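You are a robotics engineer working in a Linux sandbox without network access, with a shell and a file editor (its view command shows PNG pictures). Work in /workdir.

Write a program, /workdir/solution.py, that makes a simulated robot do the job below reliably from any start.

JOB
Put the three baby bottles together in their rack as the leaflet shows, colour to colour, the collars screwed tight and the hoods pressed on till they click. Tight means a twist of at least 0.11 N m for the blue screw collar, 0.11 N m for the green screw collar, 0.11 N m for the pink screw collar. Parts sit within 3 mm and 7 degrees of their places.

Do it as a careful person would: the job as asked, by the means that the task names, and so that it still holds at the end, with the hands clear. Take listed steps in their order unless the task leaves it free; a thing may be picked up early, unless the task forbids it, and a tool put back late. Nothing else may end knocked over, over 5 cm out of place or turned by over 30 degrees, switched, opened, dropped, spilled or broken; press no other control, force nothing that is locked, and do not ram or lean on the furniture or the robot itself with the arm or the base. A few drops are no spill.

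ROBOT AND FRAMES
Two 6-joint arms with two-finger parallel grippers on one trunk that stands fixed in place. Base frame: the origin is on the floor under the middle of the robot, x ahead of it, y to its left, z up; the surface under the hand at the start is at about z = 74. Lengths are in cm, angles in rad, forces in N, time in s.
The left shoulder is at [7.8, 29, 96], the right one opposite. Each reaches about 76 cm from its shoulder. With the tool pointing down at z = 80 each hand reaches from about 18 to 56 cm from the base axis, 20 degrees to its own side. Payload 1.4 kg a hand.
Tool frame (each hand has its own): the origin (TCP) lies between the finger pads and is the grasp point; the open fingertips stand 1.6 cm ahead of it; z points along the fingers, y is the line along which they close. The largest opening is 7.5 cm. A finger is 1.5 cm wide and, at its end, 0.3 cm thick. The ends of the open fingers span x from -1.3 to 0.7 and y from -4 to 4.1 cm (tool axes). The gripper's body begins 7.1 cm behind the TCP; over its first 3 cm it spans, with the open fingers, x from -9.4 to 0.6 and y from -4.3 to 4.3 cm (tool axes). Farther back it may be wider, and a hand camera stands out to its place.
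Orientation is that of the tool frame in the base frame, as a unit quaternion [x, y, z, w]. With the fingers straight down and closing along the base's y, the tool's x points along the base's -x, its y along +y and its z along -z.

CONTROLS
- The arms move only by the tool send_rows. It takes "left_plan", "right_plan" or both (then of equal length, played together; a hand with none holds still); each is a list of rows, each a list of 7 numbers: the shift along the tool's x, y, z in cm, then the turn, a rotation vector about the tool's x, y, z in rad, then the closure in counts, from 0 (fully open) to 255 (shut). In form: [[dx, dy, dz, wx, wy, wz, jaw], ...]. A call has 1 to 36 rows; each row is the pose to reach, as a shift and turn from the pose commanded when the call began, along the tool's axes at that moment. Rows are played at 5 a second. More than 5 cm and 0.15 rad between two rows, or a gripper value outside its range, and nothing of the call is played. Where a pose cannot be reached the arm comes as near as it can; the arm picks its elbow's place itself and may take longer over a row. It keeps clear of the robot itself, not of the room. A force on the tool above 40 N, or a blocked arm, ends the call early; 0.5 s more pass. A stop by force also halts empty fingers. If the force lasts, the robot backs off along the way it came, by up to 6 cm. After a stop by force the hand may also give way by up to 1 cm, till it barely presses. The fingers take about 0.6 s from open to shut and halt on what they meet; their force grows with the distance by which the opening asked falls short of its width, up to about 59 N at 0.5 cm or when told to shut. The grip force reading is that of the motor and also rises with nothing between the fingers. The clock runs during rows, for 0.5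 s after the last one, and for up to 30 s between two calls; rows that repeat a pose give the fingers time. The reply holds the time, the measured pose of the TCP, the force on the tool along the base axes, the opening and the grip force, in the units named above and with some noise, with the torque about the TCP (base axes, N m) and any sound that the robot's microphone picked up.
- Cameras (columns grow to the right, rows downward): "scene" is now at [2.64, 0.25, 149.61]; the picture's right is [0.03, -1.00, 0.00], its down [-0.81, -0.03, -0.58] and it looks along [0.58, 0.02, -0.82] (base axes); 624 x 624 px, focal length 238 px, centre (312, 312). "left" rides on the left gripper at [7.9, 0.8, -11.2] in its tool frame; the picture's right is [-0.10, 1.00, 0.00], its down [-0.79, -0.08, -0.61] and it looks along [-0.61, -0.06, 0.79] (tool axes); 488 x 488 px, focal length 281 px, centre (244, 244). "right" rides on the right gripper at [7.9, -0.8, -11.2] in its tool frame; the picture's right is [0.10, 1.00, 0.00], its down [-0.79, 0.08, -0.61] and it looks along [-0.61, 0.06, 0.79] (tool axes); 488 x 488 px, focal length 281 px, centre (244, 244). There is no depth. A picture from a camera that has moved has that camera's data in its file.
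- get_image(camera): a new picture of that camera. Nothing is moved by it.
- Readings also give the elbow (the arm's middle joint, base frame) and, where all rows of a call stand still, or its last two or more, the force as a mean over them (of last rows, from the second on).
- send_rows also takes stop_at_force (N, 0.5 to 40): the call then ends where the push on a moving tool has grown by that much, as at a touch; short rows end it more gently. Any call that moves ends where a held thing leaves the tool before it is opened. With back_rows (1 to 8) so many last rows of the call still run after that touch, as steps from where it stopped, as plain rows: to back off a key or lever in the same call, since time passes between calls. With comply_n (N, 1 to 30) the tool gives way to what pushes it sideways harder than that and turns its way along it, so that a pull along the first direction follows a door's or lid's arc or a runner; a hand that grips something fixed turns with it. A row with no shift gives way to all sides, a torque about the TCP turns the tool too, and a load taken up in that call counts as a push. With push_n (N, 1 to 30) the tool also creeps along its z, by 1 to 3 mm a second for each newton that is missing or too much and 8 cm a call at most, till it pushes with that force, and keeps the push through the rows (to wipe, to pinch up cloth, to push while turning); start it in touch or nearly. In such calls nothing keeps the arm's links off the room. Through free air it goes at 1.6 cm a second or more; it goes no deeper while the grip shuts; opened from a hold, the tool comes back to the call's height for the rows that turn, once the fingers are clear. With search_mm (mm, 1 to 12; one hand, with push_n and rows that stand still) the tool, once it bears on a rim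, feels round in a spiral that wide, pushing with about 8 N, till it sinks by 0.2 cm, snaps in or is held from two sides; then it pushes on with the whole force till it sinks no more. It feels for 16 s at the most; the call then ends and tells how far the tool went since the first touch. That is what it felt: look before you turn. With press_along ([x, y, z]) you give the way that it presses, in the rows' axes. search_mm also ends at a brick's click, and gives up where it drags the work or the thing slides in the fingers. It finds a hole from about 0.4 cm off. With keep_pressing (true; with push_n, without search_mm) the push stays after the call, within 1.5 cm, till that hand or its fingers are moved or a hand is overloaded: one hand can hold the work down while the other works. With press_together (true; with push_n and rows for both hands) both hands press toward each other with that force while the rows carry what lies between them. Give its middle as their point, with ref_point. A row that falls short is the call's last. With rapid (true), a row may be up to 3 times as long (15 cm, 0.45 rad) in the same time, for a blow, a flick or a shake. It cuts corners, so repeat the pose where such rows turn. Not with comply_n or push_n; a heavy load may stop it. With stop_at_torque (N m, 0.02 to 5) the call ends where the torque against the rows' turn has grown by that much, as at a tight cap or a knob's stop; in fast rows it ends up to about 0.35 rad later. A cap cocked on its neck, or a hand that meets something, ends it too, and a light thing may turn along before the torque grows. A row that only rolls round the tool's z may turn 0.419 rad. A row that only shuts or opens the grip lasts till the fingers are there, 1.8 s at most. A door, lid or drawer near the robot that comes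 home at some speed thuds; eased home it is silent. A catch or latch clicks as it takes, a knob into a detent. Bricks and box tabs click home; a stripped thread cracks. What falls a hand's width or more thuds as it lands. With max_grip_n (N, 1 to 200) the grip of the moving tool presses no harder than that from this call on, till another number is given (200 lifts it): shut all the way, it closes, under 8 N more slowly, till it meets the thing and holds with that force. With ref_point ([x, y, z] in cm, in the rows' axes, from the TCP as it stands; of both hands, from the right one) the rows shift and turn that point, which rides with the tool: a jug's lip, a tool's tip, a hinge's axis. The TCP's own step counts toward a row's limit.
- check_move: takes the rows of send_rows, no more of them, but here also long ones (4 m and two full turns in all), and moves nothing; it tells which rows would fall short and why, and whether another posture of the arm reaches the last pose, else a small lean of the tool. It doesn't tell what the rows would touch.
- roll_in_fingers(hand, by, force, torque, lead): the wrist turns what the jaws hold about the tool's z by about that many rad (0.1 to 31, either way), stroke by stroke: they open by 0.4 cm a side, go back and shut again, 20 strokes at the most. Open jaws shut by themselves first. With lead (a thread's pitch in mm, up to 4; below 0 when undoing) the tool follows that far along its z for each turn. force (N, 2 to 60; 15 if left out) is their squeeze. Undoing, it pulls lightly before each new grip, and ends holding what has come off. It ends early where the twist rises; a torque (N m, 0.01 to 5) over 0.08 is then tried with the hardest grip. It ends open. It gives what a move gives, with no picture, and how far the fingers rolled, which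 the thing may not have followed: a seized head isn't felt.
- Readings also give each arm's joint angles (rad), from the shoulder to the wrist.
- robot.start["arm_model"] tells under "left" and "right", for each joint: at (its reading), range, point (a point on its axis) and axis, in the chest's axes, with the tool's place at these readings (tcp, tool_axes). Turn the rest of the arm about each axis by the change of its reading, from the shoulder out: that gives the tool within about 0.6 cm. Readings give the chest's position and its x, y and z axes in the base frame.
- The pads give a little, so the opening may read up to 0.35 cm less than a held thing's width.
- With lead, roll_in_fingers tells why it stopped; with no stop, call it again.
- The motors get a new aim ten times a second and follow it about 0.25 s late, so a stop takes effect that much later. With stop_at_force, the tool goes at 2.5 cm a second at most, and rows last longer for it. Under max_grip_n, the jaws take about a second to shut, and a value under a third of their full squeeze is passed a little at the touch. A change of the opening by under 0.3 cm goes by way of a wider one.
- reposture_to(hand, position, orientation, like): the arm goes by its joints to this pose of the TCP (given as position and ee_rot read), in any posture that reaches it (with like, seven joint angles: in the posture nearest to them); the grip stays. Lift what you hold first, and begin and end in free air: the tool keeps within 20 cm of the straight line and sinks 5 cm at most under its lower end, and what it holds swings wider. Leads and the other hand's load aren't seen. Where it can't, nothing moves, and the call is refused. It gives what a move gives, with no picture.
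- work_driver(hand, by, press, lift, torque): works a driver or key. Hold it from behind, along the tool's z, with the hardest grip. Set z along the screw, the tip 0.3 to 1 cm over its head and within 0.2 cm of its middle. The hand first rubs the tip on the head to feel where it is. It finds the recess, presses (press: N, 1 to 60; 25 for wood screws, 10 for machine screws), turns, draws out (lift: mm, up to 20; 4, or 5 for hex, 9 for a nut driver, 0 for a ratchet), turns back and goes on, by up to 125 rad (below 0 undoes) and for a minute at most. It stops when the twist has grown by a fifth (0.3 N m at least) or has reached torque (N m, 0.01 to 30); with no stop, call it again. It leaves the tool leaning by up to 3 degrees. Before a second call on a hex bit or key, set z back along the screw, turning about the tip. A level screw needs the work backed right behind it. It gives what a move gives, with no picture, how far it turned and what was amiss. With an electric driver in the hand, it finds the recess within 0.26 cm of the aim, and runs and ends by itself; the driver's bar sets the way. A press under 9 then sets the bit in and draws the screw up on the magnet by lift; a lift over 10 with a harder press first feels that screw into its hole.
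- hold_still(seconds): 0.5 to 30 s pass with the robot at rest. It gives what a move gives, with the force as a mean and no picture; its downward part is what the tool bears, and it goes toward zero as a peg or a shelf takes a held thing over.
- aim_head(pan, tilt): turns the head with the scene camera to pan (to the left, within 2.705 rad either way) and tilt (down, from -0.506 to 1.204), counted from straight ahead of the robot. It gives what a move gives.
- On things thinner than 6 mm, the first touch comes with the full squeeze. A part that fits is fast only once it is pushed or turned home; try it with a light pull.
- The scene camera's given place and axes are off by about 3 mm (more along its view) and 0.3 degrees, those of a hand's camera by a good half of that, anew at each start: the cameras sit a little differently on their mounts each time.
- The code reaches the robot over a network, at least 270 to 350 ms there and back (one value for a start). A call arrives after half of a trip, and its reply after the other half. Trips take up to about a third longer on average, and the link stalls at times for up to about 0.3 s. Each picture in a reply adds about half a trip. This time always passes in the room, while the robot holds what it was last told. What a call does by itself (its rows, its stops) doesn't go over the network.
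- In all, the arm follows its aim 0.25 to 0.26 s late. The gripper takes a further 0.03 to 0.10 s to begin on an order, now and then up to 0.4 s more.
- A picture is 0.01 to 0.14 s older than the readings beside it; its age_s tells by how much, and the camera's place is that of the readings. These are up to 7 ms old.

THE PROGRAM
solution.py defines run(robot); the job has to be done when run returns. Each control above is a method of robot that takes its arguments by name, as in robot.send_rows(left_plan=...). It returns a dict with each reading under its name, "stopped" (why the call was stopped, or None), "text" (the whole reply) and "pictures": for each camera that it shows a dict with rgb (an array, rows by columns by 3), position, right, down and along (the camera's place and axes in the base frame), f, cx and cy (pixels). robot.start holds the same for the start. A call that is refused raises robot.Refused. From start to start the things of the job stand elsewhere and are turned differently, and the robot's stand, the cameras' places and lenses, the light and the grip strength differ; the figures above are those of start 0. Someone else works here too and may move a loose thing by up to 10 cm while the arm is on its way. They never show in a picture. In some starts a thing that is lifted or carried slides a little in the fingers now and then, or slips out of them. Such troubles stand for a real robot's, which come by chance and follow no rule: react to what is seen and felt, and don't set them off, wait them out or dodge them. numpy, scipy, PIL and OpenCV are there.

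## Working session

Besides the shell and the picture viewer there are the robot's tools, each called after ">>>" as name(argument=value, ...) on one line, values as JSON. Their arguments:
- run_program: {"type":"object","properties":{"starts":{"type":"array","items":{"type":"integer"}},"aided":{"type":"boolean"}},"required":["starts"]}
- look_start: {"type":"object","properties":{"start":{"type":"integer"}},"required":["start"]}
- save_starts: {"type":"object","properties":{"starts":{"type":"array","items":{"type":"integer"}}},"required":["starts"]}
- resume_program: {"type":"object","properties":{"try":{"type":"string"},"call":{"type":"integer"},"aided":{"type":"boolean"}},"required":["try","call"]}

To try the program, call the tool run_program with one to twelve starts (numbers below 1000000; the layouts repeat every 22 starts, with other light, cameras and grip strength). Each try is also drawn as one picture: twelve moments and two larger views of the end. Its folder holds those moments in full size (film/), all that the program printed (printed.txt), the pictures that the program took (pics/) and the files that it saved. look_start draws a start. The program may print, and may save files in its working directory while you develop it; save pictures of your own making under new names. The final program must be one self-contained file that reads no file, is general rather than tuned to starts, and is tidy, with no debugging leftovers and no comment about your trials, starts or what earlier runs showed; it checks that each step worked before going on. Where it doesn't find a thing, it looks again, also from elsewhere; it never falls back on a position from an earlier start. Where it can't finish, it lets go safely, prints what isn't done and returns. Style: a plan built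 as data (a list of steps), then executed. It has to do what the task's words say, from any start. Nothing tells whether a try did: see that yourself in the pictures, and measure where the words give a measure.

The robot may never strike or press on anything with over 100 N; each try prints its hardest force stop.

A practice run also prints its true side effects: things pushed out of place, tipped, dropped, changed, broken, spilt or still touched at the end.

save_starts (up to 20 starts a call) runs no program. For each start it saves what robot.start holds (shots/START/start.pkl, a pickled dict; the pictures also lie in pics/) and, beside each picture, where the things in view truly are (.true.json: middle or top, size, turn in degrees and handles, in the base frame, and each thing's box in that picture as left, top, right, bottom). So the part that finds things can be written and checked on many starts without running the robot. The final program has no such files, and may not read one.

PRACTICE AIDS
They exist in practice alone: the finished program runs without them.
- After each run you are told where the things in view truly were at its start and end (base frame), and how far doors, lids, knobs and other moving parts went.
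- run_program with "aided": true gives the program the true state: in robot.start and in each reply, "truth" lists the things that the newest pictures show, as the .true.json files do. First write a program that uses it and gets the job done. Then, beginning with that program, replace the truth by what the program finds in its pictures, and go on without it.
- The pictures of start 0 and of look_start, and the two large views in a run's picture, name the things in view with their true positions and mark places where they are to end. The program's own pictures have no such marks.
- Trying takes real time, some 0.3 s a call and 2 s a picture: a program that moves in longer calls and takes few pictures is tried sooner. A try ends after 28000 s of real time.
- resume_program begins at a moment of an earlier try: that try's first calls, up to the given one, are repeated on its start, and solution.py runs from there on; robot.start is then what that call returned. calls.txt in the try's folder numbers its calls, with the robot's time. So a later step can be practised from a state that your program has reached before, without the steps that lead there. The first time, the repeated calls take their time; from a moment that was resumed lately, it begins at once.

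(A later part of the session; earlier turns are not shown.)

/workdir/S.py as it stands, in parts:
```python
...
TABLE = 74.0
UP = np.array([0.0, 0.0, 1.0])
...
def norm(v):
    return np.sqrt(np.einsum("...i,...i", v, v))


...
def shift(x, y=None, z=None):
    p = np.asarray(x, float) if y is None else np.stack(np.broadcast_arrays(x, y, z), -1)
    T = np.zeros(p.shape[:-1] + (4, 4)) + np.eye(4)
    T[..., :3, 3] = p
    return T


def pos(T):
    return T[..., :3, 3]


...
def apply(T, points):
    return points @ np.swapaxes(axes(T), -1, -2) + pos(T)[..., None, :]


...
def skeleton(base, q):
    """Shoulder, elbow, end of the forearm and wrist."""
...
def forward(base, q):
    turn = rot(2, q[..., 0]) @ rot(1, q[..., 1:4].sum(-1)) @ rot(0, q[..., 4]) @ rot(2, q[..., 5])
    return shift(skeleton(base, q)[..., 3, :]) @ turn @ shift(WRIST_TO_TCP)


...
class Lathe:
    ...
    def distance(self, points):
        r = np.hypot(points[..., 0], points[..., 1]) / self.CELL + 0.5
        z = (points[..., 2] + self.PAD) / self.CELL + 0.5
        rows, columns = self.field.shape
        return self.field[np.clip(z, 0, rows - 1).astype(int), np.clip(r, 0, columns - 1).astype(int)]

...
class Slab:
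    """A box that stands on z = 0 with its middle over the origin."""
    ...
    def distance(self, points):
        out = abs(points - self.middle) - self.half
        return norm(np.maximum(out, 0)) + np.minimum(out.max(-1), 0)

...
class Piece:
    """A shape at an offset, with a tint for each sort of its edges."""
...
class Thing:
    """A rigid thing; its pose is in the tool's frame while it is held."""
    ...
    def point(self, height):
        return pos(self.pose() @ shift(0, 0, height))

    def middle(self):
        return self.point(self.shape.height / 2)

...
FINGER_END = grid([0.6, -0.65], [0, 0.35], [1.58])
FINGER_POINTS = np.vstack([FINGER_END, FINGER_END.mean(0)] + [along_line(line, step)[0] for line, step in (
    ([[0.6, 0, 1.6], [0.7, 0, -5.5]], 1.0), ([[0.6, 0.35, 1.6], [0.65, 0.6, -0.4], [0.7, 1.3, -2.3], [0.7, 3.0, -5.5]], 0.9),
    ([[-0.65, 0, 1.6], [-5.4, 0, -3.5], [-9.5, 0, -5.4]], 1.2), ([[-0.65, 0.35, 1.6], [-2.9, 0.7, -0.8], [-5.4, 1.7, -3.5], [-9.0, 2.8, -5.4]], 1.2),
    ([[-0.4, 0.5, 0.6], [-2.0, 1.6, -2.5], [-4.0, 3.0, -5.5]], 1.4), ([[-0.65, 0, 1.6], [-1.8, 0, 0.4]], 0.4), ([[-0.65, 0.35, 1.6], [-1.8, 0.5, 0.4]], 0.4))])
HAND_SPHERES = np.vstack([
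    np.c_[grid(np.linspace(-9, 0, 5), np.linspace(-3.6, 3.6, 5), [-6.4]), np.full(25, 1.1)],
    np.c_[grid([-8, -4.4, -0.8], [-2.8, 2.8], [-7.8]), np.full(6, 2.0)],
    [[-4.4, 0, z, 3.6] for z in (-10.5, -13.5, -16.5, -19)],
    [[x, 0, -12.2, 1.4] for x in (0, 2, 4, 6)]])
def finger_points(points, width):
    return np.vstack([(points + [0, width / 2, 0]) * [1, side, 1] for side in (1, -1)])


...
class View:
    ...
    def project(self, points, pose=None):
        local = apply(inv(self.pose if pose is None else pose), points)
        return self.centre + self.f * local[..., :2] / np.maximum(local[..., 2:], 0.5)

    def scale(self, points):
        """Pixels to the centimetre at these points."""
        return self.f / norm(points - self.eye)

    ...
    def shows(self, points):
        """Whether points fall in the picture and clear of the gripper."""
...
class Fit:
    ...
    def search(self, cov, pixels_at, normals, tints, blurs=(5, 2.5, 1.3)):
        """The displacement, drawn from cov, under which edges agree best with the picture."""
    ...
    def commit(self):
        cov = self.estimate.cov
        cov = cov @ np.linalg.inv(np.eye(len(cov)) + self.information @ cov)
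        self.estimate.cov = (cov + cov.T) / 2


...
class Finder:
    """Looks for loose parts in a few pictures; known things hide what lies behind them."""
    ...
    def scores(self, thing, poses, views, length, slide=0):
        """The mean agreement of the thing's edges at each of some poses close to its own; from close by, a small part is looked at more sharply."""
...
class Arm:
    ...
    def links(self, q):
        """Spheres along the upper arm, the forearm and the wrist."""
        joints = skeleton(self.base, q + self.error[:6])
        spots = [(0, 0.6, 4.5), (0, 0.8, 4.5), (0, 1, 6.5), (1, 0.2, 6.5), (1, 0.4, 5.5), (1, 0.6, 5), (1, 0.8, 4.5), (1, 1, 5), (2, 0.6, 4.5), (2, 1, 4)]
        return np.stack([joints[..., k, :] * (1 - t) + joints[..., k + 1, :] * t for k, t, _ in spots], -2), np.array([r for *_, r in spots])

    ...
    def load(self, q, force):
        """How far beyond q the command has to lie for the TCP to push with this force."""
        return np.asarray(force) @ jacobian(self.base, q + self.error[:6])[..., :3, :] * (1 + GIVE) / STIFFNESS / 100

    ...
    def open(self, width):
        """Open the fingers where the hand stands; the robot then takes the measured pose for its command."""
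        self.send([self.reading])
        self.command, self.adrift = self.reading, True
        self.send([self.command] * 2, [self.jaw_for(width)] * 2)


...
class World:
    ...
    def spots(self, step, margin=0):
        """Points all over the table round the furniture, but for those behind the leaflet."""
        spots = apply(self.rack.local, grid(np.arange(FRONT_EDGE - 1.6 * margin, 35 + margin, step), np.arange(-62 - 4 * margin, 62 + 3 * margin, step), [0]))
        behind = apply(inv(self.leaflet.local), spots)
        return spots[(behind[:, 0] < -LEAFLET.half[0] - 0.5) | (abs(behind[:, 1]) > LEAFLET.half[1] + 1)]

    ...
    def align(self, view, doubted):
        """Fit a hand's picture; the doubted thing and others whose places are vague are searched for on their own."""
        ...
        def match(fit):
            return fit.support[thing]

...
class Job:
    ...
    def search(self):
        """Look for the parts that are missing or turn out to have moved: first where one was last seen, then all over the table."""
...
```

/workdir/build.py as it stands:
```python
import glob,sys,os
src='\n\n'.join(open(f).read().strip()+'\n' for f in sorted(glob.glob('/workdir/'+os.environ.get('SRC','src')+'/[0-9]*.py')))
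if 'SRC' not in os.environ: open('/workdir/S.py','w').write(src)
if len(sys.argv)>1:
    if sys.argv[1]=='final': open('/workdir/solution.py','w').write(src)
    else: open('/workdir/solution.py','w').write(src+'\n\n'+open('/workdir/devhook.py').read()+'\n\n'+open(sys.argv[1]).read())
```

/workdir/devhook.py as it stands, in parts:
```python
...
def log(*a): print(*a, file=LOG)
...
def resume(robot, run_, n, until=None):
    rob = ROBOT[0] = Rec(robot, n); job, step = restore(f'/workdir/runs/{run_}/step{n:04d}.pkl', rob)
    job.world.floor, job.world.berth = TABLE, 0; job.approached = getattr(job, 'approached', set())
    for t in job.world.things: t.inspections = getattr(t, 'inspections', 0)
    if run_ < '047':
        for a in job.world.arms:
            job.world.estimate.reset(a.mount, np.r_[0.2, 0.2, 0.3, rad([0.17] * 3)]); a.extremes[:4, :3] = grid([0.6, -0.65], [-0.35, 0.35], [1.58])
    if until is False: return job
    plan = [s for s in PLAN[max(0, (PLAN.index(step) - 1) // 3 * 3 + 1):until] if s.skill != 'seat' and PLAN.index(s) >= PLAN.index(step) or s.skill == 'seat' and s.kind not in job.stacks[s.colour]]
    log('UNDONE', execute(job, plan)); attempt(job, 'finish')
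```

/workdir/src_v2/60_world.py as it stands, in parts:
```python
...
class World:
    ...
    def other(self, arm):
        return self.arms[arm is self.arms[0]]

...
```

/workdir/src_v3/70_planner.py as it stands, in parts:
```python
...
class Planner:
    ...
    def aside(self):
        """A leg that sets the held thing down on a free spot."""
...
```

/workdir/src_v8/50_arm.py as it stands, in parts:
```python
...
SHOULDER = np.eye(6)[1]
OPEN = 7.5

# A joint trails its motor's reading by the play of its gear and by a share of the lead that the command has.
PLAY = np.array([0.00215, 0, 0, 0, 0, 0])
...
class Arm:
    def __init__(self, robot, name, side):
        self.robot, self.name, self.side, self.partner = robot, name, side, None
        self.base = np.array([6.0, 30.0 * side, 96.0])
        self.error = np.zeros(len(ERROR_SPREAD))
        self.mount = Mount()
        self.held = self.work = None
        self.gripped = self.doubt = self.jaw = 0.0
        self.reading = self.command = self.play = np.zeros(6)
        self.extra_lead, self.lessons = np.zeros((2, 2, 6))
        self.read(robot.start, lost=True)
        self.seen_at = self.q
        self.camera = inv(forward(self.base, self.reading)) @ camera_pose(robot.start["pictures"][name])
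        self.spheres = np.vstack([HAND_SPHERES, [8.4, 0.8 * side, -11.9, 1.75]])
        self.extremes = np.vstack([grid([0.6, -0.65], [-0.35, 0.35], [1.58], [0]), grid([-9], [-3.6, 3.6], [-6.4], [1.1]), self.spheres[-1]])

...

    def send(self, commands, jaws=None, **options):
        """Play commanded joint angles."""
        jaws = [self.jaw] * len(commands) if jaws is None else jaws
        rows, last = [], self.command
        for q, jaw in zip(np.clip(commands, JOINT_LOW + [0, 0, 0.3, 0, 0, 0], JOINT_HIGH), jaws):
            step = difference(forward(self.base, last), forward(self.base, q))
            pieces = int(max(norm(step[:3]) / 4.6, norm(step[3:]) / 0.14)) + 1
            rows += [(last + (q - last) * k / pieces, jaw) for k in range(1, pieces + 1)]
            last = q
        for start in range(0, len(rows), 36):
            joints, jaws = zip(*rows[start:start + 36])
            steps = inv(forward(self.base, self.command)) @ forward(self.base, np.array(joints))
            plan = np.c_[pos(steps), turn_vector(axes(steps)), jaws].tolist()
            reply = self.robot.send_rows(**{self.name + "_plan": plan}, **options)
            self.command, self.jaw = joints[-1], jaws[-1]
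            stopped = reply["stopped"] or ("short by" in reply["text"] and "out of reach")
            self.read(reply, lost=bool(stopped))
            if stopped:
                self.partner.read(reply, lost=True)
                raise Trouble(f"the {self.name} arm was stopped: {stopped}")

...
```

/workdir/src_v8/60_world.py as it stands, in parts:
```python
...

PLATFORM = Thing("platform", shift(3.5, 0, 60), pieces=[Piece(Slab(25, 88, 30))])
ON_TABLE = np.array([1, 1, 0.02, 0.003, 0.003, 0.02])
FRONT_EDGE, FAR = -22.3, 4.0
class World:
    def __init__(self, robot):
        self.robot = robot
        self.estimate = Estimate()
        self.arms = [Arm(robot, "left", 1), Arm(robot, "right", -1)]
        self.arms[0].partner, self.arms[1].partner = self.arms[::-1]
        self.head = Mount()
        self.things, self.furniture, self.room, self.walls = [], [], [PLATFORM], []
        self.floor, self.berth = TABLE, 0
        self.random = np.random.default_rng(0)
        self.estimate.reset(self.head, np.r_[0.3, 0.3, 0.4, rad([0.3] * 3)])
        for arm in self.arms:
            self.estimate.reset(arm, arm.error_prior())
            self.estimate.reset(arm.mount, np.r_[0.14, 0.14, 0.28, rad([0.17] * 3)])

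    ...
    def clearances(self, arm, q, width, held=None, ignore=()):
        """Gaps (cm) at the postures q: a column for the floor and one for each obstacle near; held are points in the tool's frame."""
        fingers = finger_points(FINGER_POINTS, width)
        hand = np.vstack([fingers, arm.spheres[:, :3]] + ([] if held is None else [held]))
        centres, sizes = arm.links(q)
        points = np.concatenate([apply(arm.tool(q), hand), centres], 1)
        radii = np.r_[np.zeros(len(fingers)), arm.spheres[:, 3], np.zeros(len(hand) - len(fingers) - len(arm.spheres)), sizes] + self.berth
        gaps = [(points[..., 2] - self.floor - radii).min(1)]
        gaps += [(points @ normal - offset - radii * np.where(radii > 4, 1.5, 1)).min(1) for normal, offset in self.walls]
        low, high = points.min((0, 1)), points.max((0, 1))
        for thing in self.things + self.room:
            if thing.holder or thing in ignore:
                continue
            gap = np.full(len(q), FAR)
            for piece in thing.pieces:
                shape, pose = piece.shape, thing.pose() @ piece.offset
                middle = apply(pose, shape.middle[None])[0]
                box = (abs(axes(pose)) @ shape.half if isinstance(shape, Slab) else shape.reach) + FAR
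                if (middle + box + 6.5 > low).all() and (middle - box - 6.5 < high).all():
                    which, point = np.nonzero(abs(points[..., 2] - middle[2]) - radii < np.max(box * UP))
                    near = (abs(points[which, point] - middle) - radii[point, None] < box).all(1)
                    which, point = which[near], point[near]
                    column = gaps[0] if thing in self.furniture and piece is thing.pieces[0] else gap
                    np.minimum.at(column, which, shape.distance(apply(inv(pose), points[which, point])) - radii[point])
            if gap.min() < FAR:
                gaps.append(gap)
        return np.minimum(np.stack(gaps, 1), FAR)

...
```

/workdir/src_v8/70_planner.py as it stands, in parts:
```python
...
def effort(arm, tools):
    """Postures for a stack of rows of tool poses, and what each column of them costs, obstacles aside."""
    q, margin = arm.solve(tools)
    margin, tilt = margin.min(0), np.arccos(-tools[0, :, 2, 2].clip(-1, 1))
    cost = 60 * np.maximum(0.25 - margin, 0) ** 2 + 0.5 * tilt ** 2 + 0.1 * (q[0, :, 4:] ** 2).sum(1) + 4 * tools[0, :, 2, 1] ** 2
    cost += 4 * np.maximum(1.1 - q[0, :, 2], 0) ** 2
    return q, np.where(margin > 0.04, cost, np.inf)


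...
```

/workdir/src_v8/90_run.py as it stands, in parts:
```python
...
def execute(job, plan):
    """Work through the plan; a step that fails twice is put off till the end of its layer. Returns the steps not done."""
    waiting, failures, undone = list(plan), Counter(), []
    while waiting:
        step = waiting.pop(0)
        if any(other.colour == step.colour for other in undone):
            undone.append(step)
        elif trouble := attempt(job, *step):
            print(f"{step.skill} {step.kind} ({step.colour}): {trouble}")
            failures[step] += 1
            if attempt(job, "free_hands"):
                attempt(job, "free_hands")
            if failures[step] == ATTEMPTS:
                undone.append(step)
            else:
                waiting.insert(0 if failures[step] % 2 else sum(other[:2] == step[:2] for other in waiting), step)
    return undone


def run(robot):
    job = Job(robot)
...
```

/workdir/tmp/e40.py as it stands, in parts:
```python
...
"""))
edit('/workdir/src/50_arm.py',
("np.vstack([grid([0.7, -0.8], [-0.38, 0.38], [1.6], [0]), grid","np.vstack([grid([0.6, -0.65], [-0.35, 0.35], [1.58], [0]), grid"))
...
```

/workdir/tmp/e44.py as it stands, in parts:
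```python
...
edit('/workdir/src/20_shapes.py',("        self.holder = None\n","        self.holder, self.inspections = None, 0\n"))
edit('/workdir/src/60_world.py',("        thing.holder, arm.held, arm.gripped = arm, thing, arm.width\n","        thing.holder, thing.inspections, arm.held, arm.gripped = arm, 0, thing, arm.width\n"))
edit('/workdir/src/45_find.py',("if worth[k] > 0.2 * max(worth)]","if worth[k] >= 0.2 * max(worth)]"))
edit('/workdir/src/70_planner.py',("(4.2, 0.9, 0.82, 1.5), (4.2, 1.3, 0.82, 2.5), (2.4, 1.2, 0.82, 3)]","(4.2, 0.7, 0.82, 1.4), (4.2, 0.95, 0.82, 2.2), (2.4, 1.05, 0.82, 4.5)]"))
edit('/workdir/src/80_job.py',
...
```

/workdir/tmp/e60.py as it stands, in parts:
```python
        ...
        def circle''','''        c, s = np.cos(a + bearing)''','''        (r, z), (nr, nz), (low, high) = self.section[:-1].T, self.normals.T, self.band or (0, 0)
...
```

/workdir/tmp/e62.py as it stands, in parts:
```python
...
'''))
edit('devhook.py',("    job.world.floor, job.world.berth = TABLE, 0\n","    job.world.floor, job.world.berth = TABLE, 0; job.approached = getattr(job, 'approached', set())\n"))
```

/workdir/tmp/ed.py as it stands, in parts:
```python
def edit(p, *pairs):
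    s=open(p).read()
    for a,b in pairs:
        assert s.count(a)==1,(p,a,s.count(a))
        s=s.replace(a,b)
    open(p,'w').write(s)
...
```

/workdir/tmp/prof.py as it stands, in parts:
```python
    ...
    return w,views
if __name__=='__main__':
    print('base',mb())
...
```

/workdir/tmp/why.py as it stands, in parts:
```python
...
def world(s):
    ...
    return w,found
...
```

>>> run_program(starts=[0,1,2], aided=true)

```text
start 0: the program ran to its end; ended at 312 s after 902 calls; force stops 0; side effects: none; picture: runs/057_start0/film.png
truly, at the start (base frame, cm): blue baby bottle middle [49.1, 46.9, 78.9], turned -101.0 degrees; vent tube middle [47.9, 34.0, 76.1], turned 148.0 degrees; vent insert middle [42.9, 20.4, 75.7], turned 146.0 degrees; bottle teat middle [45.8, -20.5, 77.1], turned -33.0 degrees; green baby bottle middle [76.5, 29.6, 78.9], turned -33.0 degrees; vent tube middle [36.0, 36.6, 76.0], turned 159.0 degrees; vent insert middle [35.5, 19.9, 75.7], turned 39.0 degrees; bottle teat middle [36.2, -40.1, 77.1], turned 78.0 degrees; pink baby bottle middle [37.7, -3.5, 78.9], turned -147.0 degrees; vent tube middle [33.4, 42.5, 75.3], turned 111.0 degrees; vent insert middle [53.8, 26.1, 75.7], turned 56.0 degrees; bottle teat middle [62.0, -7.3, 76.3], turned 125.0 degrees; blue screw collar middle [45.6, -51.4, 75.3], turned 6.0 degrees; blue teat hood middle [45.3, -41.1, 77.2], turned -123.0 degrees; green screw collar middle [46.6, -31.8, 76.1], turned 138.0 degrees; green teat hood middle [62.2, -35.2, 77.2], turned -79.0 degrees
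truly, at the end (base frame, cm): blue baby bottle middle [49.1, 46.9, 78.9], turned -101.0 degrees; vent tube middle [47.9, 34.0, 76.1], turned 148.0 degrees; vent insert middle [42.9, 20.4, 75.7], turned 146.0 degrees; bottle teat middle [45.8, -20.5, 77.1], turned -33.0 degrees; green baby bottle middle [76.5, 29.6, 78.9], turned -33.0 degrees; vent tube middle [36.0, 36.6, 76.0], turned 159.0 degrees; vent insert middle [35.5, 19.9, 75.7], turned 39.0 degrees; bottle teat middle [36.2, -40.1, 77.1], turned 78.0 degrees; pink baby bottle middle [37.7, -3.5, 78.9], turned -147.0 degrees; vent tube middle [33.4, 42.5, 75.3], turned 111.0 degrees; vent insert middle [53.8, 26.1, 75.7], turned 56.0 degrees; bottle teat middle [62.0, -7.3, 76.3], turned 125.0 degrees; blue screw collar middle [45.6, -51.4, 75.3], turned 6.0 degrees; blue teat hood middle [45.3, -41.1, 77.2], turned -123.0 degrees; green screw collar middle [46.6, -31.8, 76.1], turned 138.0 degrees; green teat hood middle [62.2, -35.2, 77.2], turned -79.0 degrees

start 1: the program ran to its end; ended at 292 s after 902 calls; force stops 0; side effects: none; picture: runs/057_start1/film.png
truly, at the start (base frame, cm): blue baby bottle middle [35.0, 38.1, 78.9], turned -171.0 degrees; vent tube middle [64.2, 31.0, 75.3], turned 21.0 degrees; vent insert middle [62.9, 18.3, 75.7], turned -136.0 degrees; bottle teat middle [32.9, -11.6, 76.3], turned 18.0 degrees; green baby bottle middle [50.1, 22.6, 79.7], turned 150.0 degrees; vent tube middle [38.0, -4.5, 75.3], turned 52.0 degrees; vent insert middle [59.7, 0.2, 74.9], turned 106.0 degrees; bottle teat middle [73.2, -36.3, 76.3], turned 74.0 degrees; pink baby bottle middle [37.7, 6.6, 79.7], turned 5.0 degrees; vent tube middle [45.9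, 31.3, 75.7], turned 135.0 degrees; vent insert middle [61.3, -14.9, 74.9], turned 49.0 degrees; bottle teat middle [33.9, -21.6, 76.3], turned 132.0 degrees; blue screw collar middle [52.7, -34.5, 76.1], turned 53.0 degrees; blue teat hood middle [41.2, -50.3, 77.2], turned -79.0 degrees; green screw collar middle [41.4, -19.5, 75.3], turned -5.0 degrees; green teat hood middle [61.5, -52.0, 77.2], turned 135.0 degrees
truly, at the end (base frame, cm): blue baby bottle middle [35.0, 38.1, 78.9], turned -171.0 degrees; vent tube middle [64.2, 31.0, 75.3], turned 21.0 degrees; vent insert middle [62.9, 18.3, 75.7], turned -136.0 degrees; bottle teat middle [32.9, -11.6, 76.3], turned 18.0 degrees; green baby bottle middle [50.1, 22.6, 79.7], turned 150.0 degrees; vent tube middle [38.0, -4.5, 75.3], turned 52.0 degrees; vent insert middle [59.7, 0.2, 74.9], turned 106.0 degrees; bottle teat middle [73.2, -36.3, 76.3], turned 74.0 degrees; pink baby bottle middle [37.7, 6.6, 79.7], turned 5.0 degrees; vent tube middle [45.9, 31.3, 75.7], turned 135.0 degrees; vent insert middle [61.3, -14.9, 74.9], turned 49.0 degrees; bottle teat middle [33.9, -21.6, 76.3], turned 132.0 degrees; blue screw collar middle [52.7, -34.5, 76.1], turned 53.0 degrees; blue teat hood middle [41.2, -50.3, 77.2], turned -79.0 degrees; green screw collar middle [41.4, -19.5, 75.3], turned -5.0 degrees; green teat hood middle [61.5, -52.0, 77.2], turned 135.0 degrees

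start 2: the program ran to its end; ended at 309 s after 902 calls; force stops 0; side effects: none; picture: runs/057_start2/film.png
truly, at the start (base frame, cm): blue baby bottle middle [33.5, 28.1, 79.7], turned -83.0 degrees; vent tube middle [40.3, 9.0, 75.3], turned -8.0 degrees; vent insert middle [38.2, -8.8, 74.9], turned 93.0 degrees; bottle teat middle [32.9, -1.2, 76.3], turned -36.0 degrees; green baby bottle middle [44.1, 22.9, 79.7], turned 26.0 degrees; vent tube middle [35.6, 37.3, 75.9], turned -81.0 degrees; vent insert middle [59.7, 48.9, 74.9], turned 147.0 degrees; bottle teat middle [36.8, -15.4, 76.3], turned 115.0 degrees; pink baby bottle middle [55.3, 36.5, 79.7], turned -159.0 degrees; vent tube middle [60.2, 27.5, 76.1], turned 23.0 degrees; vent insert middle [50.6, 20.3, 75.7], turned -75.0 degrees; bottle teat middle [74.4, -44.9, 76.3], turned -144.0 degrees; blue screw collar middle [49.5, -31.6, 76.1], turned 52.0 degrees; blue teat hood middle [47.7, -22.7, 77.2], turned -73.0 degrees; green screw collar middle [42.1, -30.2, 76.1], turned 2.0 degrees; green teat hood middle [79.0, -35.0, 76.4], turned 105.0 degrees
truly, at the end (base frame, cm): blue baby bottle middle [33.5, 28.1, 79.7], turned -83.0 degrees; vent tube middle [40.3, 9.0, 75.3], turned -8.0 degrees; vent insert middle [38.2, -8.8, 74.9], turned 93.0 degrees; bottle teat middle [32.9, -1.2, 76.3], turned -36.0 degrees; green baby bottle middle [44.1, 22.9, 79.7], turned 26.0 degrees; vent tube middle [35.6, 37.3, 75.9], turned -81.0 degrees; vent insert middle [59.7, 48.9, 74.9], turned 147.0 degrees; bottle teat middle [36.8, -15.4, 76.3], turned 115.0 degrees; pink baby bottle middle [55.3, 36.5, 79.7], turned -159.0 degrees; vent tube middle [60.2, 27.5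, 76.1], turned 23.0 degrees; vent insert middle [50.6, 20.3, 75.7], turned -75.0 degrees; bottle teat middle [74.4, -44.9, 76.3], turned -144.0 degrees; blue screw collar middle [49.5, -31.6, 76.1], turned 52.0 degrees; blue teat hood middle [47.7, -22.7, 77.2], turned -73.0 degrees; green screw collar middle [42.1, -30.2, 76.1], turned 2.0 degrees; green teat hood middle [79.0, -35.0, 76.4], turned 105.0 degrees
```

```bash
cd /workdir/tmp && python3 - <<'EOF'
import pickle,glob,re,collections
D=sum([pickle.load(open(f,'rb')) for f in glob.glob('/workdir/runs/057*/body.pkl')],[])
print(len(D), collections.Counter(d[0] for d in D))
for k,n in collections.Counter(re.sub(r'-?[0-9.]+','N',d[3])[:230] for d in D).most_common(8): print(n,k)
EOF
```

```text
2700 Counter({1: 2700})
2307 every row is in reach
213 left hand would fall short: row N (row N: the arm would meet the robot's body; short by N cm and N rad; no clear posture reaches the last pose from here; it does with the tool turned by [N, N, N] rad about the base axes)
71 left hand would fall short: row N (row N: the arm would meet the robot's body; short by N cm and N rad; no clear posture reaches the last pose from here)
52 left hand would fall short: row N (row N: the arm would meet the other arm; short by N cm and N rad; no clear posture reaches the last pose from here; it does with the tool turned by [N, N, N] rad about the base axes)
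47 left hand would fall short: row N (row N: the arm would meet the robot's body; short by N cm and N rad; another posture of the arm reaches the last pose)
7 left hand would fall short: row N (row N: the arm would meet the other arm; short by N cm and N rad; no clear posture reaches the last pose from here)
3 left hand would fall short: row N (row N: the arm would meet the other arm; short by N cm and N rad; another posture of the arm reaches the last pose)
```

```bash
cd /workdir && python3 build.py && cd tmp && cat > body.py <<'EOF'
from dev import *
import re
from scipy.optimize import minimize
D=sum([pickle.load(open(f,'rb')) for f in glob.glob('/workdir/runs/057*/body.pkl')],[])
D=[d for d in D if 'other arm' not in d[3]]
q=np.array([d[1] for d in D]); gap=np.array([d[2] for d in D]); bad=np.array(["robot's body" in d[3] for d in D]); path=np.array(['another posture' in d[3] for d in D])
short=np.array([float(m.group(1)) if (m:=re.search(r'short by ([0-9.]+) cm',d[3])) else 0 for d in D])
base=np.array([6.,30,96]); T=forward(base,q)
if __name__=='__main__':
    for lo,hi in [(-1,0),(0,.5),(.5,1),(1,2),(2,3),(3,3.99),(3.99,5)]:
        m=(gap>=lo)&(gap<hi); print(lo,hi,m.sum(),(bad&~path)[m].sum(),(bad&path)[m].sum())
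    cam=apply(T,np.array([[8.4,.8,-11.9]]))[:,0]; sk=skeleton(base,q)
    im=np.full((520,1560,3),255,'u1')
    for k,(P,a,b,o) in enumerate([(cam,0,2,(0,72)),(cam,0,1,(0,5)),(sk[:,3],0,2,(0,72))]):
        sc=10 if b==1 else 13
        for p,bd,pa in sorted(zip(P.tolist(),bad,path),key=lambda t:t[1]):
            cv2.circle(im,(int(k*520+(p[a]-o[0])*sc),int(519-(p[b]-o[1])*sc)),2,(255,0,0) if pa else (0,0,255) if bd else (0,170,0),-1)
        for v in range(0,120,10):
            cv2.putText(im,str(v),(int(k*520+(v-o[0])*sc),515),0,.4,0) if v<40 else 0; cv2.putText(im,str(v),(k*520,int(519-(v-o[1])*sc)),0,.4,0)
    cv2.imwrite('/workdir/tmp/body.png',im)
EOF
python3 body.py
```

```text
-1 0 311 147 18
0 0.5 165 61 9
0.5 1 145 31 11
1 2 317 29 8
2 3 312 9 1
3 3.99 338 4 0
3.99 5 1050 3 0
```

View /workdir/tmp/body.png

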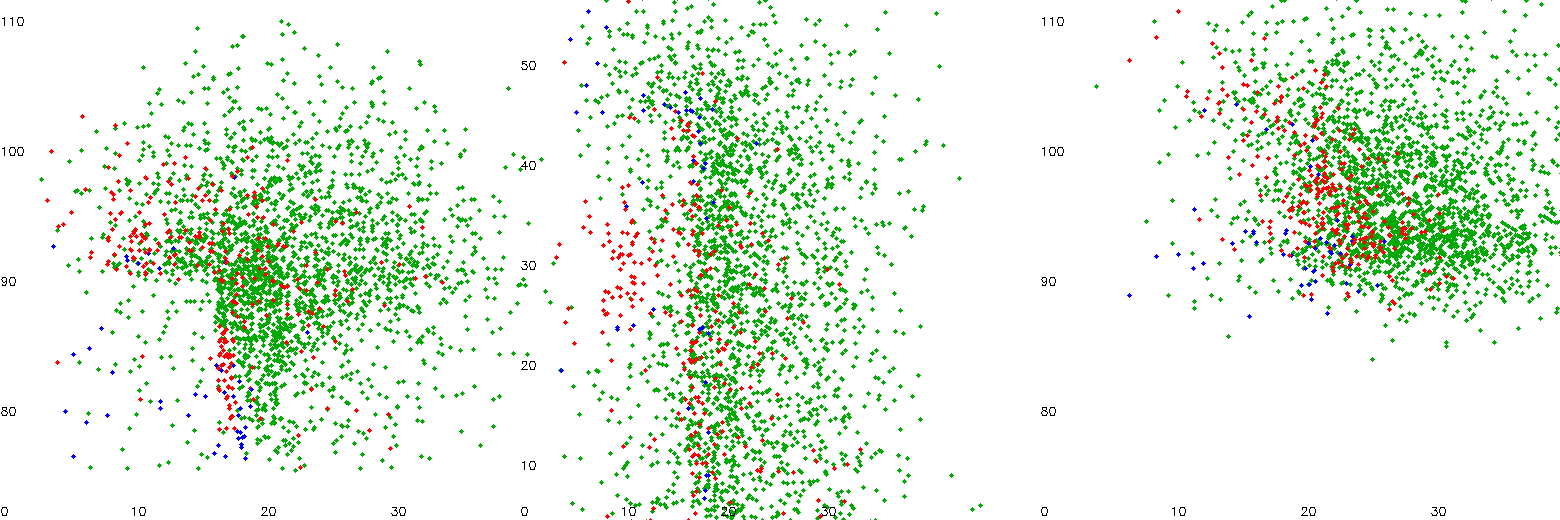

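```bash
cd /workdir/tmp && cat > body2.py <<'EOF'
from body import *
m=~path; q,bad,gap,T,short=q[m],bad[m],gap[m],T[m],short[m]
class A: pass
a=A(); a.base=base; a.error=np.zeros(27)
C,R=Arm.links(a,q)
H=np.vstack([HAND_SPHERES,[8.4,.8,-11.9,1.75]]); F=finger_points(FINGER_POINTS,3.75)
P=np.concatenate([apply(T,H[:,:3]),apply(T,F),C],1); RR=np.r_[H[:,3],np.zeros(len(F)),R]
use=np.r_[np.ones(len(H)+len(F),bool),np.arange(len(R))>=5]
def box(P,x0,x1,y0,y1,z0,z1):
    out=abs(P-[(x0+x1)/2,(y0+y1)/2,(z0+z1)/2])-[(x1-x0)/2,(y1-y0)/2,(z1-z0)/2]
    return norm(np.maximum(out,0))+np.minimum(out.max(-1),0)
def g(p):
    d=np.stack([(box(P,-9,p[0],-p[1],p[1],60,p[2])-RR)[:,use].min(1),(box(P,-9,p[3],30-p[4],30+p[4],60,p[5])-RR)[:,use].min(1),(box(P,-9,p[6],-p[7],p[7],60,160)-RR)[:,use].min(1)],1)
    return d
def loss(p):
    d=g(p).min(1); return np.logaddexp(0,np.where(bad,d,-d)/0.4).clip(0,4).sum()
r=minimize(loss,[16.5,44,90.5,13,7,100,6,10],method='Powell',options=dict(maxfev=900,xtol=.05)); print(r.x,r.fun); G=g(r.x); d=G.min(1)
for lo,hi in [(-9,-1),(-1,-.5),(-.5,0),(0,.5),(.5,1),(1,2),(2,3),(3,99)]:
    k=(d>=lo)&(d<hi); print(lo,hi,k.sum(),bad[k].sum(),np.bincount(G[k&bad].argmin(1),minlength=3))
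for i in np.flatnonzero(bad&(d>1))[:14]: print(q[i],pos(T[i]),G[i],short[i],apply(T[i],np.array([[8.4,.8,-11.9]]))[0])
EOF
python3 body2.py
```

```text
[  17.01   43.77   85.24   11.13    4.79   98.35 -171.98   10.  ] 220.66077350160202
-9 -1 111 109 [64 45  0]
-1 -0.5 75 69 [66  3  0]
-0.5 0 72 47 [44  3  0]
0 0.5 99 31 [25  6  0]
0.5 1 113 25 [20  5  0]
1 2 272 1 [1 0 0]
2 3 305 2 [0 2 0]
3 99 1544 0 [0 0 0]
[ 0.43 -0.32  2.86  0.12 -0.32 -1.88] [28.1  41.45 82.99] [  1.04   3.58 178.88] 0.3 [30.72 29.94 91.57]
[ 0.51 -0.74  2.35  1.29  0.59  0.55] [18.76 28.72 97.64] [ 10.33   2.88 173.32] 0.7 [  6.32  34.16 102.98]
[ 0.82 -0.46  2.4   1.04  0.1   0.  ] [17.24 39.51 91.95] [  4.83   2.18 178.19] 2.2 [  8.86  33.53 102.28]
```

```bash
cd /workdir && cat > tmp/e63.py <<'EOF'
import sys; sys.path.insert(0,'/workdir/tmp')
from ed import *
edit('src/60_world.py',
('''PLATFORM = Thing("platform", shift(3.5, 0, 60), pieces=[Piece(Slab(25, 88, 30))])
''','''TRUNK = Thing("trunk", shift(0, 0, 60), pieces=[Piece(Slab(35.4, 89, 26))] + [Piece(Slab(24, 11.5, 40), (0, y, 0)) for y in (-30, 30)])
'''),
("self.things, self.furniture, self.room, self.walls = [], [], [PLATFORM], []","self.things, self.furniture, self.room, self.walls = [], [], [], []"),
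('''        low, high = points.min((0, 1)), points.max((0, 1))
''','''        low, high = points.min((0, 1)), points.max((0, 1))
        if low[0] < 28:
            # The robot keeps off its own trunk by the pose that its motors read.
            read = np.concatenate([apply(forward(arm.base, q), hand), centres], 1)
            gaps.append((TRUNK.distance(read) - radii + self.berth).min(1))
'''))
edit('src/50_arm.py',
("        self.held = self.work = None\n","        self.held = self.work = None\n        self.mishaps = []\n"))
edit('src/70_planner.py',
('''    cost += 4 * np.maximum(1.1 - q[0, :, 2], 0) ** 2
''','''    cost += 4 * np.maximum(1.1 - q[0, :, 2], 0) ** 2 + sum(3 * np.exp(-(norm(q - mishap).min(0) / 0.3) ** 2) for mishap in arm.mishaps)
'''),
('''each column of them costs, obstacles aside."""''','''each column of them costs, obstacles aside; those that just failed cost more."""'''))
edit('src/90_run.py',
('''            failures[step] += 1
''','''            failures[step] += 1
            for arm in job.world.arms:
                arm.mishaps.append(arm.q)
'''),
('''sum(other[:2] == step[:2] for other in waiting), step)
''','''sum(other[:2] == step[:2] for other in waiting), step)
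        else:
            for arm in job.world.arms:
                arm.mishaps.clear()
'''))
edit('devhook.py',("    for t in job.world.things: t.inspections","    job.world.room = [t for t in job.world.room if t.kind != 'platform']\n    for a in job.world.arms: a.mishaps = []\n    for t in job.world.things: t.inspections"))
EOF
python3 tmp/e63.py; grep -n "PLATFORM\|\.room" src/*.py tmp/pl.py | cut -c1-170; cat tmp/plall.sh; cat tmp/pl.py | head -50
```

```text
src/60_world.py:17:        self.things, self.furniture, self.room, self.walls = [], [], [], []
src/60_world.py:53:        self.room.append(self.leaflet)
src/60_world.py:148:        for thing in self.things + self.room:
python3 build.py; (python3 tmp/pl.py $(seq 0 2 21) > tmp/a.txt 2>&1 & python3 tmp/pl.py $(seq 1 2 21) > tmp/b.txt 2>&1; wait); cat tmp/a.txt tmp/b.txt | paste -sd' ' | sed 's/ \([0-9]\+\)    \([0-9]\+s\)/\n\1 \2/g; s/    / | /g'
from replay import *
import time
H={"bottle":0,"tube":2.0,"insert":10.07,"teat":9.97,"collar":8.65,"hood":10.6}
def do(s,verbose=False):
    w,found,T=pickle.load(open(f'data/world{s}.pkl','rb'));t0=time.time();w.floor=TABLE;w.berth=0
    for a in w.arms:a.extremes=np.vstack([grid([0.6, -0.65], [-0.35, 0.35], [1.58], [0]), grid([-9], [-3.6, 3.6], [-6.4], [1.1]), a.spheres[-1]])
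    for t in found:
        t.inspections=0
        t.shape=t.pieces[0].shape=SHAPES[t.kind]
        tr=[x for x in T if kind_of(x['name'])==t.kind and norm(t.middle()-x['centre'])<1.5]
        if tr and t.kind=='insert' and abs(np.degrees(angle_between(t.local[:3,2],UP))-tr[0]['tilt'])>90:t.local=true_pose(tr[0])
        w.add(t,np.full(6,.1))
    stacks={c:[] for c in COLOURS};out=[]
    seat=lambda k,c:shift(pos(w.rack.local@shift(0,(1-COLOURS.index(c))*RING_PITCH,0.8+H[k])))
    for k in H:
        for c in COLOURS:
            cand=[t for t in found if t.kind==k and not t.seated and t.colour in(None,c)]
            if not cand:out.append(f'NONE {k}');continue
            if len(cand)>1:
                free=[x for x in COLOURS if not any(t.kind==k for t in stacks[x])]
                M=np.array([[min(Planner(w,t,seat(k,x),stacks[x]).cheapest()[0],15) for t in cand] for x in free])
                i,j=linear_sum_assignment(M);t=cand[j[list(i).index(free.index(c))]] if free.index(c) in i else cand[0]
            else:t=cand[0]
            t1=time.time();P=Planner(w,t,seat(k,c),stacks[c]);cost,legs=P.cheapest();d=cost
            if cost>7:P.add_relays();cost,legs=P.cheapest()
            desc=' '.join(f"{l.arm.name[0]}{np.degrees(np.arctan2(-l.grip[2,0],-l.grip[2,2])):.0f}"+(f'd{l.doubt:g}' if l.doubt else '')+(f'f{l.fall:.1f}' if l.final and l.fall else '') for l in legs)
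            if verbose or len(legs)!=1 or cost>8:out.append(f'{t}{t.middle()[:2].round().astype(int)}t{np.degrees(angle_between(t.local[:3,2],UP)):.0f}>{c[0]} {d:.0f}/{cost:.1f} [{desc}] {time.time()-t1:.0f}s')
            t.local=seat(k,c);t.seated=True;stacks[c].append(t)
    print(s,f'{time.time()-t0:.0f}s',*out,sep='\n   ',flush=True)
for s in sys.argv[1:]:do(int(s),len(sys.argv)==2)
```

```bash
cd /workdir && cat > tmp/e64.py <<'EOF'
import sys; sys.path.insert(0,'/workdir/tmp')
from ed import *
edit('src/60_world.py',
('''        if low[0] < 28:
            # The robot keeps off its own trunk by the pose that its motors read.
            read = np.concatenate([apply(forward(arm.base, q), hand), centres], 1)
            gaps.append((TRUNK.distance(read) - radii + self.berth).min(1))
''',''),
('''        low, high = points.min((0, 1)), points.max((0, 1))
''','''        gaps.append(arm.off_trunk(q))
        low, high = points.min((0, 1)), points.max((0, 1))
'''),
('''TRUNK = Thing("trunk", shift(0, 0, 60), pieces=[Piece(Slab(35.4, 89, 26))] + [Piece(Slab(24, 11.5, 40), (0, y, 0)) for y in (-30, 30)])
''',''))
edit('src/50_arm.py',
('''OPEN = 7.5
''','''OPEN = 7.5
TRUNK = Thing("trunk", shift(0, 0, 60), pieces=[Piece(Slab(35.4, 89, 26))] + [Piece(Slab(24, 11.5, 40), (0, y, 0)) for y in (-30, 30)])
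'''),
('''    def send(self, commands''','''    def off_trunk(self, q):
        """The gap between the hand and the robot's trunk; the robot goes by the pose that its motors read."""
        return (TRUNK.distance(apply(forward(self.base, q), self.spheres[:, :3])) - self.spheres[:, 3]).min(1)

    def send(self, commands'''))
edit('tmp/pl.py',("w.floor=TABLE;w.berth=0\n","w.floor=TABLE;w.berth=0;w.room=[t for t in w.room if t.kind!='platform']\n    for a in w.arms:a.mishaps=[]\n"))
EOF
python3 tmp/e64.py; python3 build.py; cd tmp; python3 - <<'EOF'
from body import *
m=~path; q,bad,T=q[m],bad[m],T[m]
class A: pass
a=A(); a.base=base; a.spheres=np.vstack([HAND_SPHERES,[8.4,.8,-11.9,1.75]]); d=Arm.off_trunk(a,q)
for lo,hi in [(-9,-1),(-1,-.5),(-.5,.12),(.12,.5),(.5,1),(1,2),(2,3),(3,99)]:
    k=(d>=lo)&(d<hi); print(lo,hi,k.sum(),bad[k].sum())
for i in np.flatnonzero(bad&(d>.5))[:12]: print(q[i],pos(T[i]),round(d[i],1),apply(T[i],np.array([[8.4,.8,-11.9]]))[0],skeleton(base,q[i])[3])
EOF
```

```text
-9 -1 164 150
-1 -0.5 68 28
-0.5 0.12 117 33
0.12 0.5 76 13
0.5 1 108 11
1 2 273 19
2 3 267 17
3 99 1518 13
[-0.93  0.81  1.61  1.39  0.2   0.38] [18.81  9.93 83.37] 1.4 [24.26 12.88 96.58] [28.14  0.05 93.92]
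[-1.18  0.69  1.55  0.94 -0.   -0.05] [19.81 -3.75 81.89] 1.1 [17.08  3.74 94.1 ] [21.92 -8.32 98.34]
[-0.04  0.6   2.22  0.97  0.07 -0.65] [18.96 25.67 79.53] 2.3 [20.42 21.96 93.56] [31.82 28.86 90.5 ]
[-0.44  0.62  2.21  0.86  0.28 -0.11] [17.05 19.25 78.41] 1.2 [17.31 22.6  92.61] [30.04 18.59 89.66]
[-0.73  0.37  2.25  0.88 -0.03  0.29] [19.61 19.99 81.48] 0.7 [19.1  24.27 95.42] [25.67 12.29 95.62]
[ 0.1  -0.23  2.56  0.91 -0.02 -1.02] [19.47 27.91 85.5 ] 3.8 [16.35 20.58 97.71] [ 23.05  31.74 101.88]
[-0.33  0.39  2.33  1.   -0.25 -0.28] [17.2  29.3  82.93] 0.6 [15.01 25.33 96.8 ] [28.14 22.47 94.31]
[ 0.43 -0.32  2.86  0.12 -0.32 -1.88] [28.1  41.45 82.99] 0.6 [30.72 29.94 91.57] [20.44 36.63 97.62]
[ 0.32 -0.42  2.7   0.68 -0.24 -0.9 ] [20.62 35.4  84.29] 2.4 [16.13 24.73 93.17] [ 20.42  34.7  101.48]
[-0.04  0.4   2.26  1.11 -0.02  0.26] [17.71 30.99 84.4 ] 3.8 [18.3  33.58 98.74] [30.71 28.89 95.47]
[-1.    0.02  2.44  0.2   0.31  0.6 ] [20.25  2.67 84.35] 2.5 [22.14 16.03 89.89] [ 20.02   7.96 100.71]
[ 1.01  0.54  2.05  1.12  0.   -1.01] [19.06 43.72 82.05] 2.1 [25.78 41.97 94.88] [21.66 55.01 94.77]
```

```bash
cd /workdir && cat > tmp/e65.py <<'EOF'
import sys; sys.path.insert(0,'/workdir/tmp')
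from ed import *
edit('src/60_world.py',("arm.off_trunk(q)","arm.off_trunk(q, width)"))
edit('src/50_arm.py',("def off_trunk(self, q):","def off_trunk(self, q, width):"),
('''        return (TRUNK.distance(apply(forward(self.base, q), self.spheres[:, :3])) - self.spheres[:, 3]).min(1)
''','''        spheres = np.vstack([self.spheres, np.pad(finger_points(FINGER_END, width), ((0, 0), (0, 1)))])
        return (TRUNK.distance(apply(forward(self.base, q), spheres[:, :3])) - spheres[:, 3]).min(1)
'''))
EOF
python3 tmp/e65.py; python3 build.py; cd tmp; python3 - <<'EOF'
from body import *
m=~path; q,bad,T=q[m],bad[m],T[m]
class A: pass
a=A(); a.base=base; a.spheres=np.vstack([HAND_SPHERES,[8.4,.8,-11.9,1.75]]); d=Arm.off_trunk(a,q,3.75)
for lo,hi in [(-9,-1),(-1,-.5),(-.5,.12),(.12,.5),(.5,1),(1,2),(2,3),(3,99)]:
    k=(d>=lo)&(d<hi); print(lo,hi,k.sum(),bad[k].sum())
for i in np.flatnonzero(bad&(d>.5))[:12]: print(q[i],pos(T[i]),round(d[i],1),apply(T[i],np.array([[8.4,.8,-11.9]]))[0],skeleton(base,q[i])[3])
EOF
cd ..; bash tmp/plall.sh | cut -c1-330
```

```text
-9 -1 210 188
-1 -0.5 83 39
-0.5 0.12 139 39
0.12 0.5 89 11
0.5 1 124 3
1 2 313 4
2 3 285 0
3 99 1348 0
[ 0.43 -0.32  2.86  0.12 -0.32 -1.88] [28.1  41.45 82.99] 0.6 [30.72 29.94 91.57] [20.44 36.63 97.62]
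[ 0.32 -0.42  2.7   0.68 -0.24 -0.9 ] [20.62 35.4  84.29] 0.8 [16.13 24.73 93.17] [ 20.42  34.7  101.48]
[ 0.78 -0.34  2.75  0.41  0.05 -0.82] [22.15 40.37 83.16] 1.2 [18.67 29.88 92.68] [17.61 41.55 99.71]
[ 0.51 -0.74  2.35  1.29  0.59  0.55] [18.76 28.72 97.64] 1.2 [  6.32  34.16 102.98] [ 15.35  35.27 113.18]
[-0.94  0.33  2.13  0.74 -0.02  0.07] [21.04 10.34 81.88] 1.1 [17.56 17.17 94.3 ] [23.74  5.62 98.2 ]
[ 0.82 -0.46  2.4   1.04  0.1   0.  ] [17.24 39.51 91.95] 0.5 [  8.86  33.53 102.28] [ 17.27  41.99 108.97]
[-1.14  0.28  2.14  0.42 -0.03  0.13] [20.81  0.43 82.82] 1.1 [17.44 11.47 91.74] [19.54  0.76 99.97]
0 | 8s | pink hood[ 75 -56]t0>p 12/11.2 [r63d4 r18] 0s
2 7s | green hood[ 79 -35]t0>g 14/13.6 [r60d4 r30] 0s
4 11s | tube[30 25]t85>g 8/5.3 [l-90 l72f0.9] 3s
6 16s | tube[22 25]t85>g inf/8.1 [l-84d2.8 r72f0.9] 4s
8 7s
10 10s
12 11s | blue bottle[72 21]t91>b inf/7.8 [l138d1.5 r63] 2s | tube[69 10]t78>g 9/8.8 [l72d2f0.8] 3s
14 8s
16 8s
18 7s | green hood[ 81 -21]t0>g inf/inf [] 0s
20 8s | pink bottle[72 38]t90>p inf/7.5 [l138d1.5 r72] 2s
1 6s | NONE tube
3 12s | tube[35 29]t79>b inf/7.5 [l-78d2.2 r72f0.9] 3s
5 9s | tube[66 39]t79>b 11/9.8 [l-72d2.8 r72f0.9] 3s | green hood[ 76 -54]t0>g 13/12.3 [r63d4 r24] 0s
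7 15s | green bottle[72 37]t90>g inf/7.6 [l138d1.5 l66] 2s | tube[60 15]t84>g 13/6.0 [l114d0.6 l72f0.9] 3s | insert[63 45]t177>g inf/11.0 [l-132d1.5 l84] 4s | green collar[ 79 -45]t0>g inf/inf [] 1s
9 11s | tube[ 61 -13]t79>p 10/10.1 [r-60d2.8 l72f0.9] 3s
11 13s | blue bottle[67 19]t90>b inf/6.7 [l132 r66] 2s | insert[29 36]t180>p inf/10.7 [l144d1.5 l90] 4s
13 16s | tube[59 14]t86>b inf/5.4 [l126 l72f0.9] 3s | tube[42 29]t79>p 8/8.3 [l-78d2.2 r72f0.9] 4s
15 14s | green bottle[72 28]t90>g inf/7.2 [l138 r66] 2s | tube[53 25]t79>g inf/8.0 [l-78d2.2 l72f0.9] 4s
17 10s | pink bottle[33 42]t91>p inf/5.0 [l96 l60] 2s
19 8s | blue hood[ 79 -39]t0>b 14/12.9 [r63d4 l18] 0s
21 11s | tube[52 20]t79>b 10/9.7 [l-78d2.2 r72f0.9] 3s
```

```bash
cd /workdir/tmp && cat > pres.py <<'EOF'
from dev import *
import re
def probes():
    for f in sorted(glob.glob('/workdir/runs/056*/log.txt')):
        last=None
        for l in open(f):
            if m:=re.match(r'\s+#(\d+) LOOK',l): last=int(m.group(1))
            if l.startswith('PROBE'): yield os.path.dirname(f),last,l.split()[1],l.split()[2]
def fitted(d,n):
    w,v,_=load(f'{d}/snap/{n:04d}.pkl'); t=w.things[-1]; w.things.remove(t)
    for a in w.arms: a.mishaps=[]
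    fit=w.align(v,None); fit.commit(); return w,v,t
def crop(v,t,r=3.2,s=160):
    c=v.project(t.point({'tube':8}.get(t.kind,t.shape.height/2))[None])[0]; k=s/2/(r*v.scale(t.middle()))
    return cv2.warpAffine(np.ascontiguousarray(v.rgb[...,::-1]),np.array([[k,0,s/2-k*c[0]],[0,k,s/2-k*c[1]]]),(s,s),flags=cv2.INTER_CUBIC)
if __name__=='__main__':
    R={};IM={}
    for d,n,k,c in probes():
        w,v,t=fitted(d,n)
        for full,x in [(0,t)]+[(1,o) for o in w.things if o.kind==k and o.seated and v.shows(o.middle()[None]+UP*(3*(k=='tube')))[0]]:
            F=Finder([v],w.furniture,[o for o in w.things if o is not x],w.spots(20))
            s=F.scores(x,x.local[None],[v],0.15,slide=1)[0]
            R.setdefault((k,full),[]).append(round(s,2)); IM.setdefault((k,full),[]).append(crop(v,x))
    for k in R: print(k,np.sort(R[k]))
    cv2.imwrite('pres.png',np.vstack([np.hstack((IM[k,f]*8)[:8]) for k in ('tube','insert','teat') for f in (0,1)]))
EOF
python3 pres.py
```

```text
('bottle', 0) [-0.03 -0.01  0.01  0.01  0.01  0.02  0.03  0.03  0.03  0.03  0.03  0.03  0.04  0.05  0.06  0.06  0.1 ]
('bottle', 1) [0.3  0.53 0.53 0.54 0.55 0.55 0.55 0.59 0.59 0.6  0.63 0.66]
('tube', 0) [0.15 0.15 0.17 0.17 0.19 0.19 0.2  0.2  0.21 0.21 0.25]
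('tube', 1) [0.27 0.41 0.42 0.42 0.42 0.43 0.43 0.47]
('insert', 0) [0.03 0.03 0.04 0.05 0.07 0.07 0.1  0.11 0.12 0.13 0.14 0.14 0.16 0.18 0.26]
('insert', 1) [0.45 0.46 0.47 0.48 0.52 0.54 0.57 0.58 0.61 0.62 0.62 0.64 0.65 0.69 0.77]
('teat', 0) [0.08 0.09 0.1  0.11 0.12 0.12 0.12 0.12 0.13 0.13 0.13 0.13 0.15 0.15]
('teat', 1) [0.68 0.68 0.68 0.69 0.7  0.72 0.72 0.73 0.74]
('collar', 0) [-0.03 -0.03 -0.01 -0.    0.01  0.01  0.03  0.03  0.04  0.04  0.06  0.07]
('collar', 1) [0.61 0.63 0.63 0.63 0.64 0.64 0.65 0.68]
('hood', 0) [0.04 0.07 0.08 0.08 0.09 0.1  0.1  0.11 0.16]
('hood', 1) [0.61 0.61 0.61 0.64 0.64 0.73]
```

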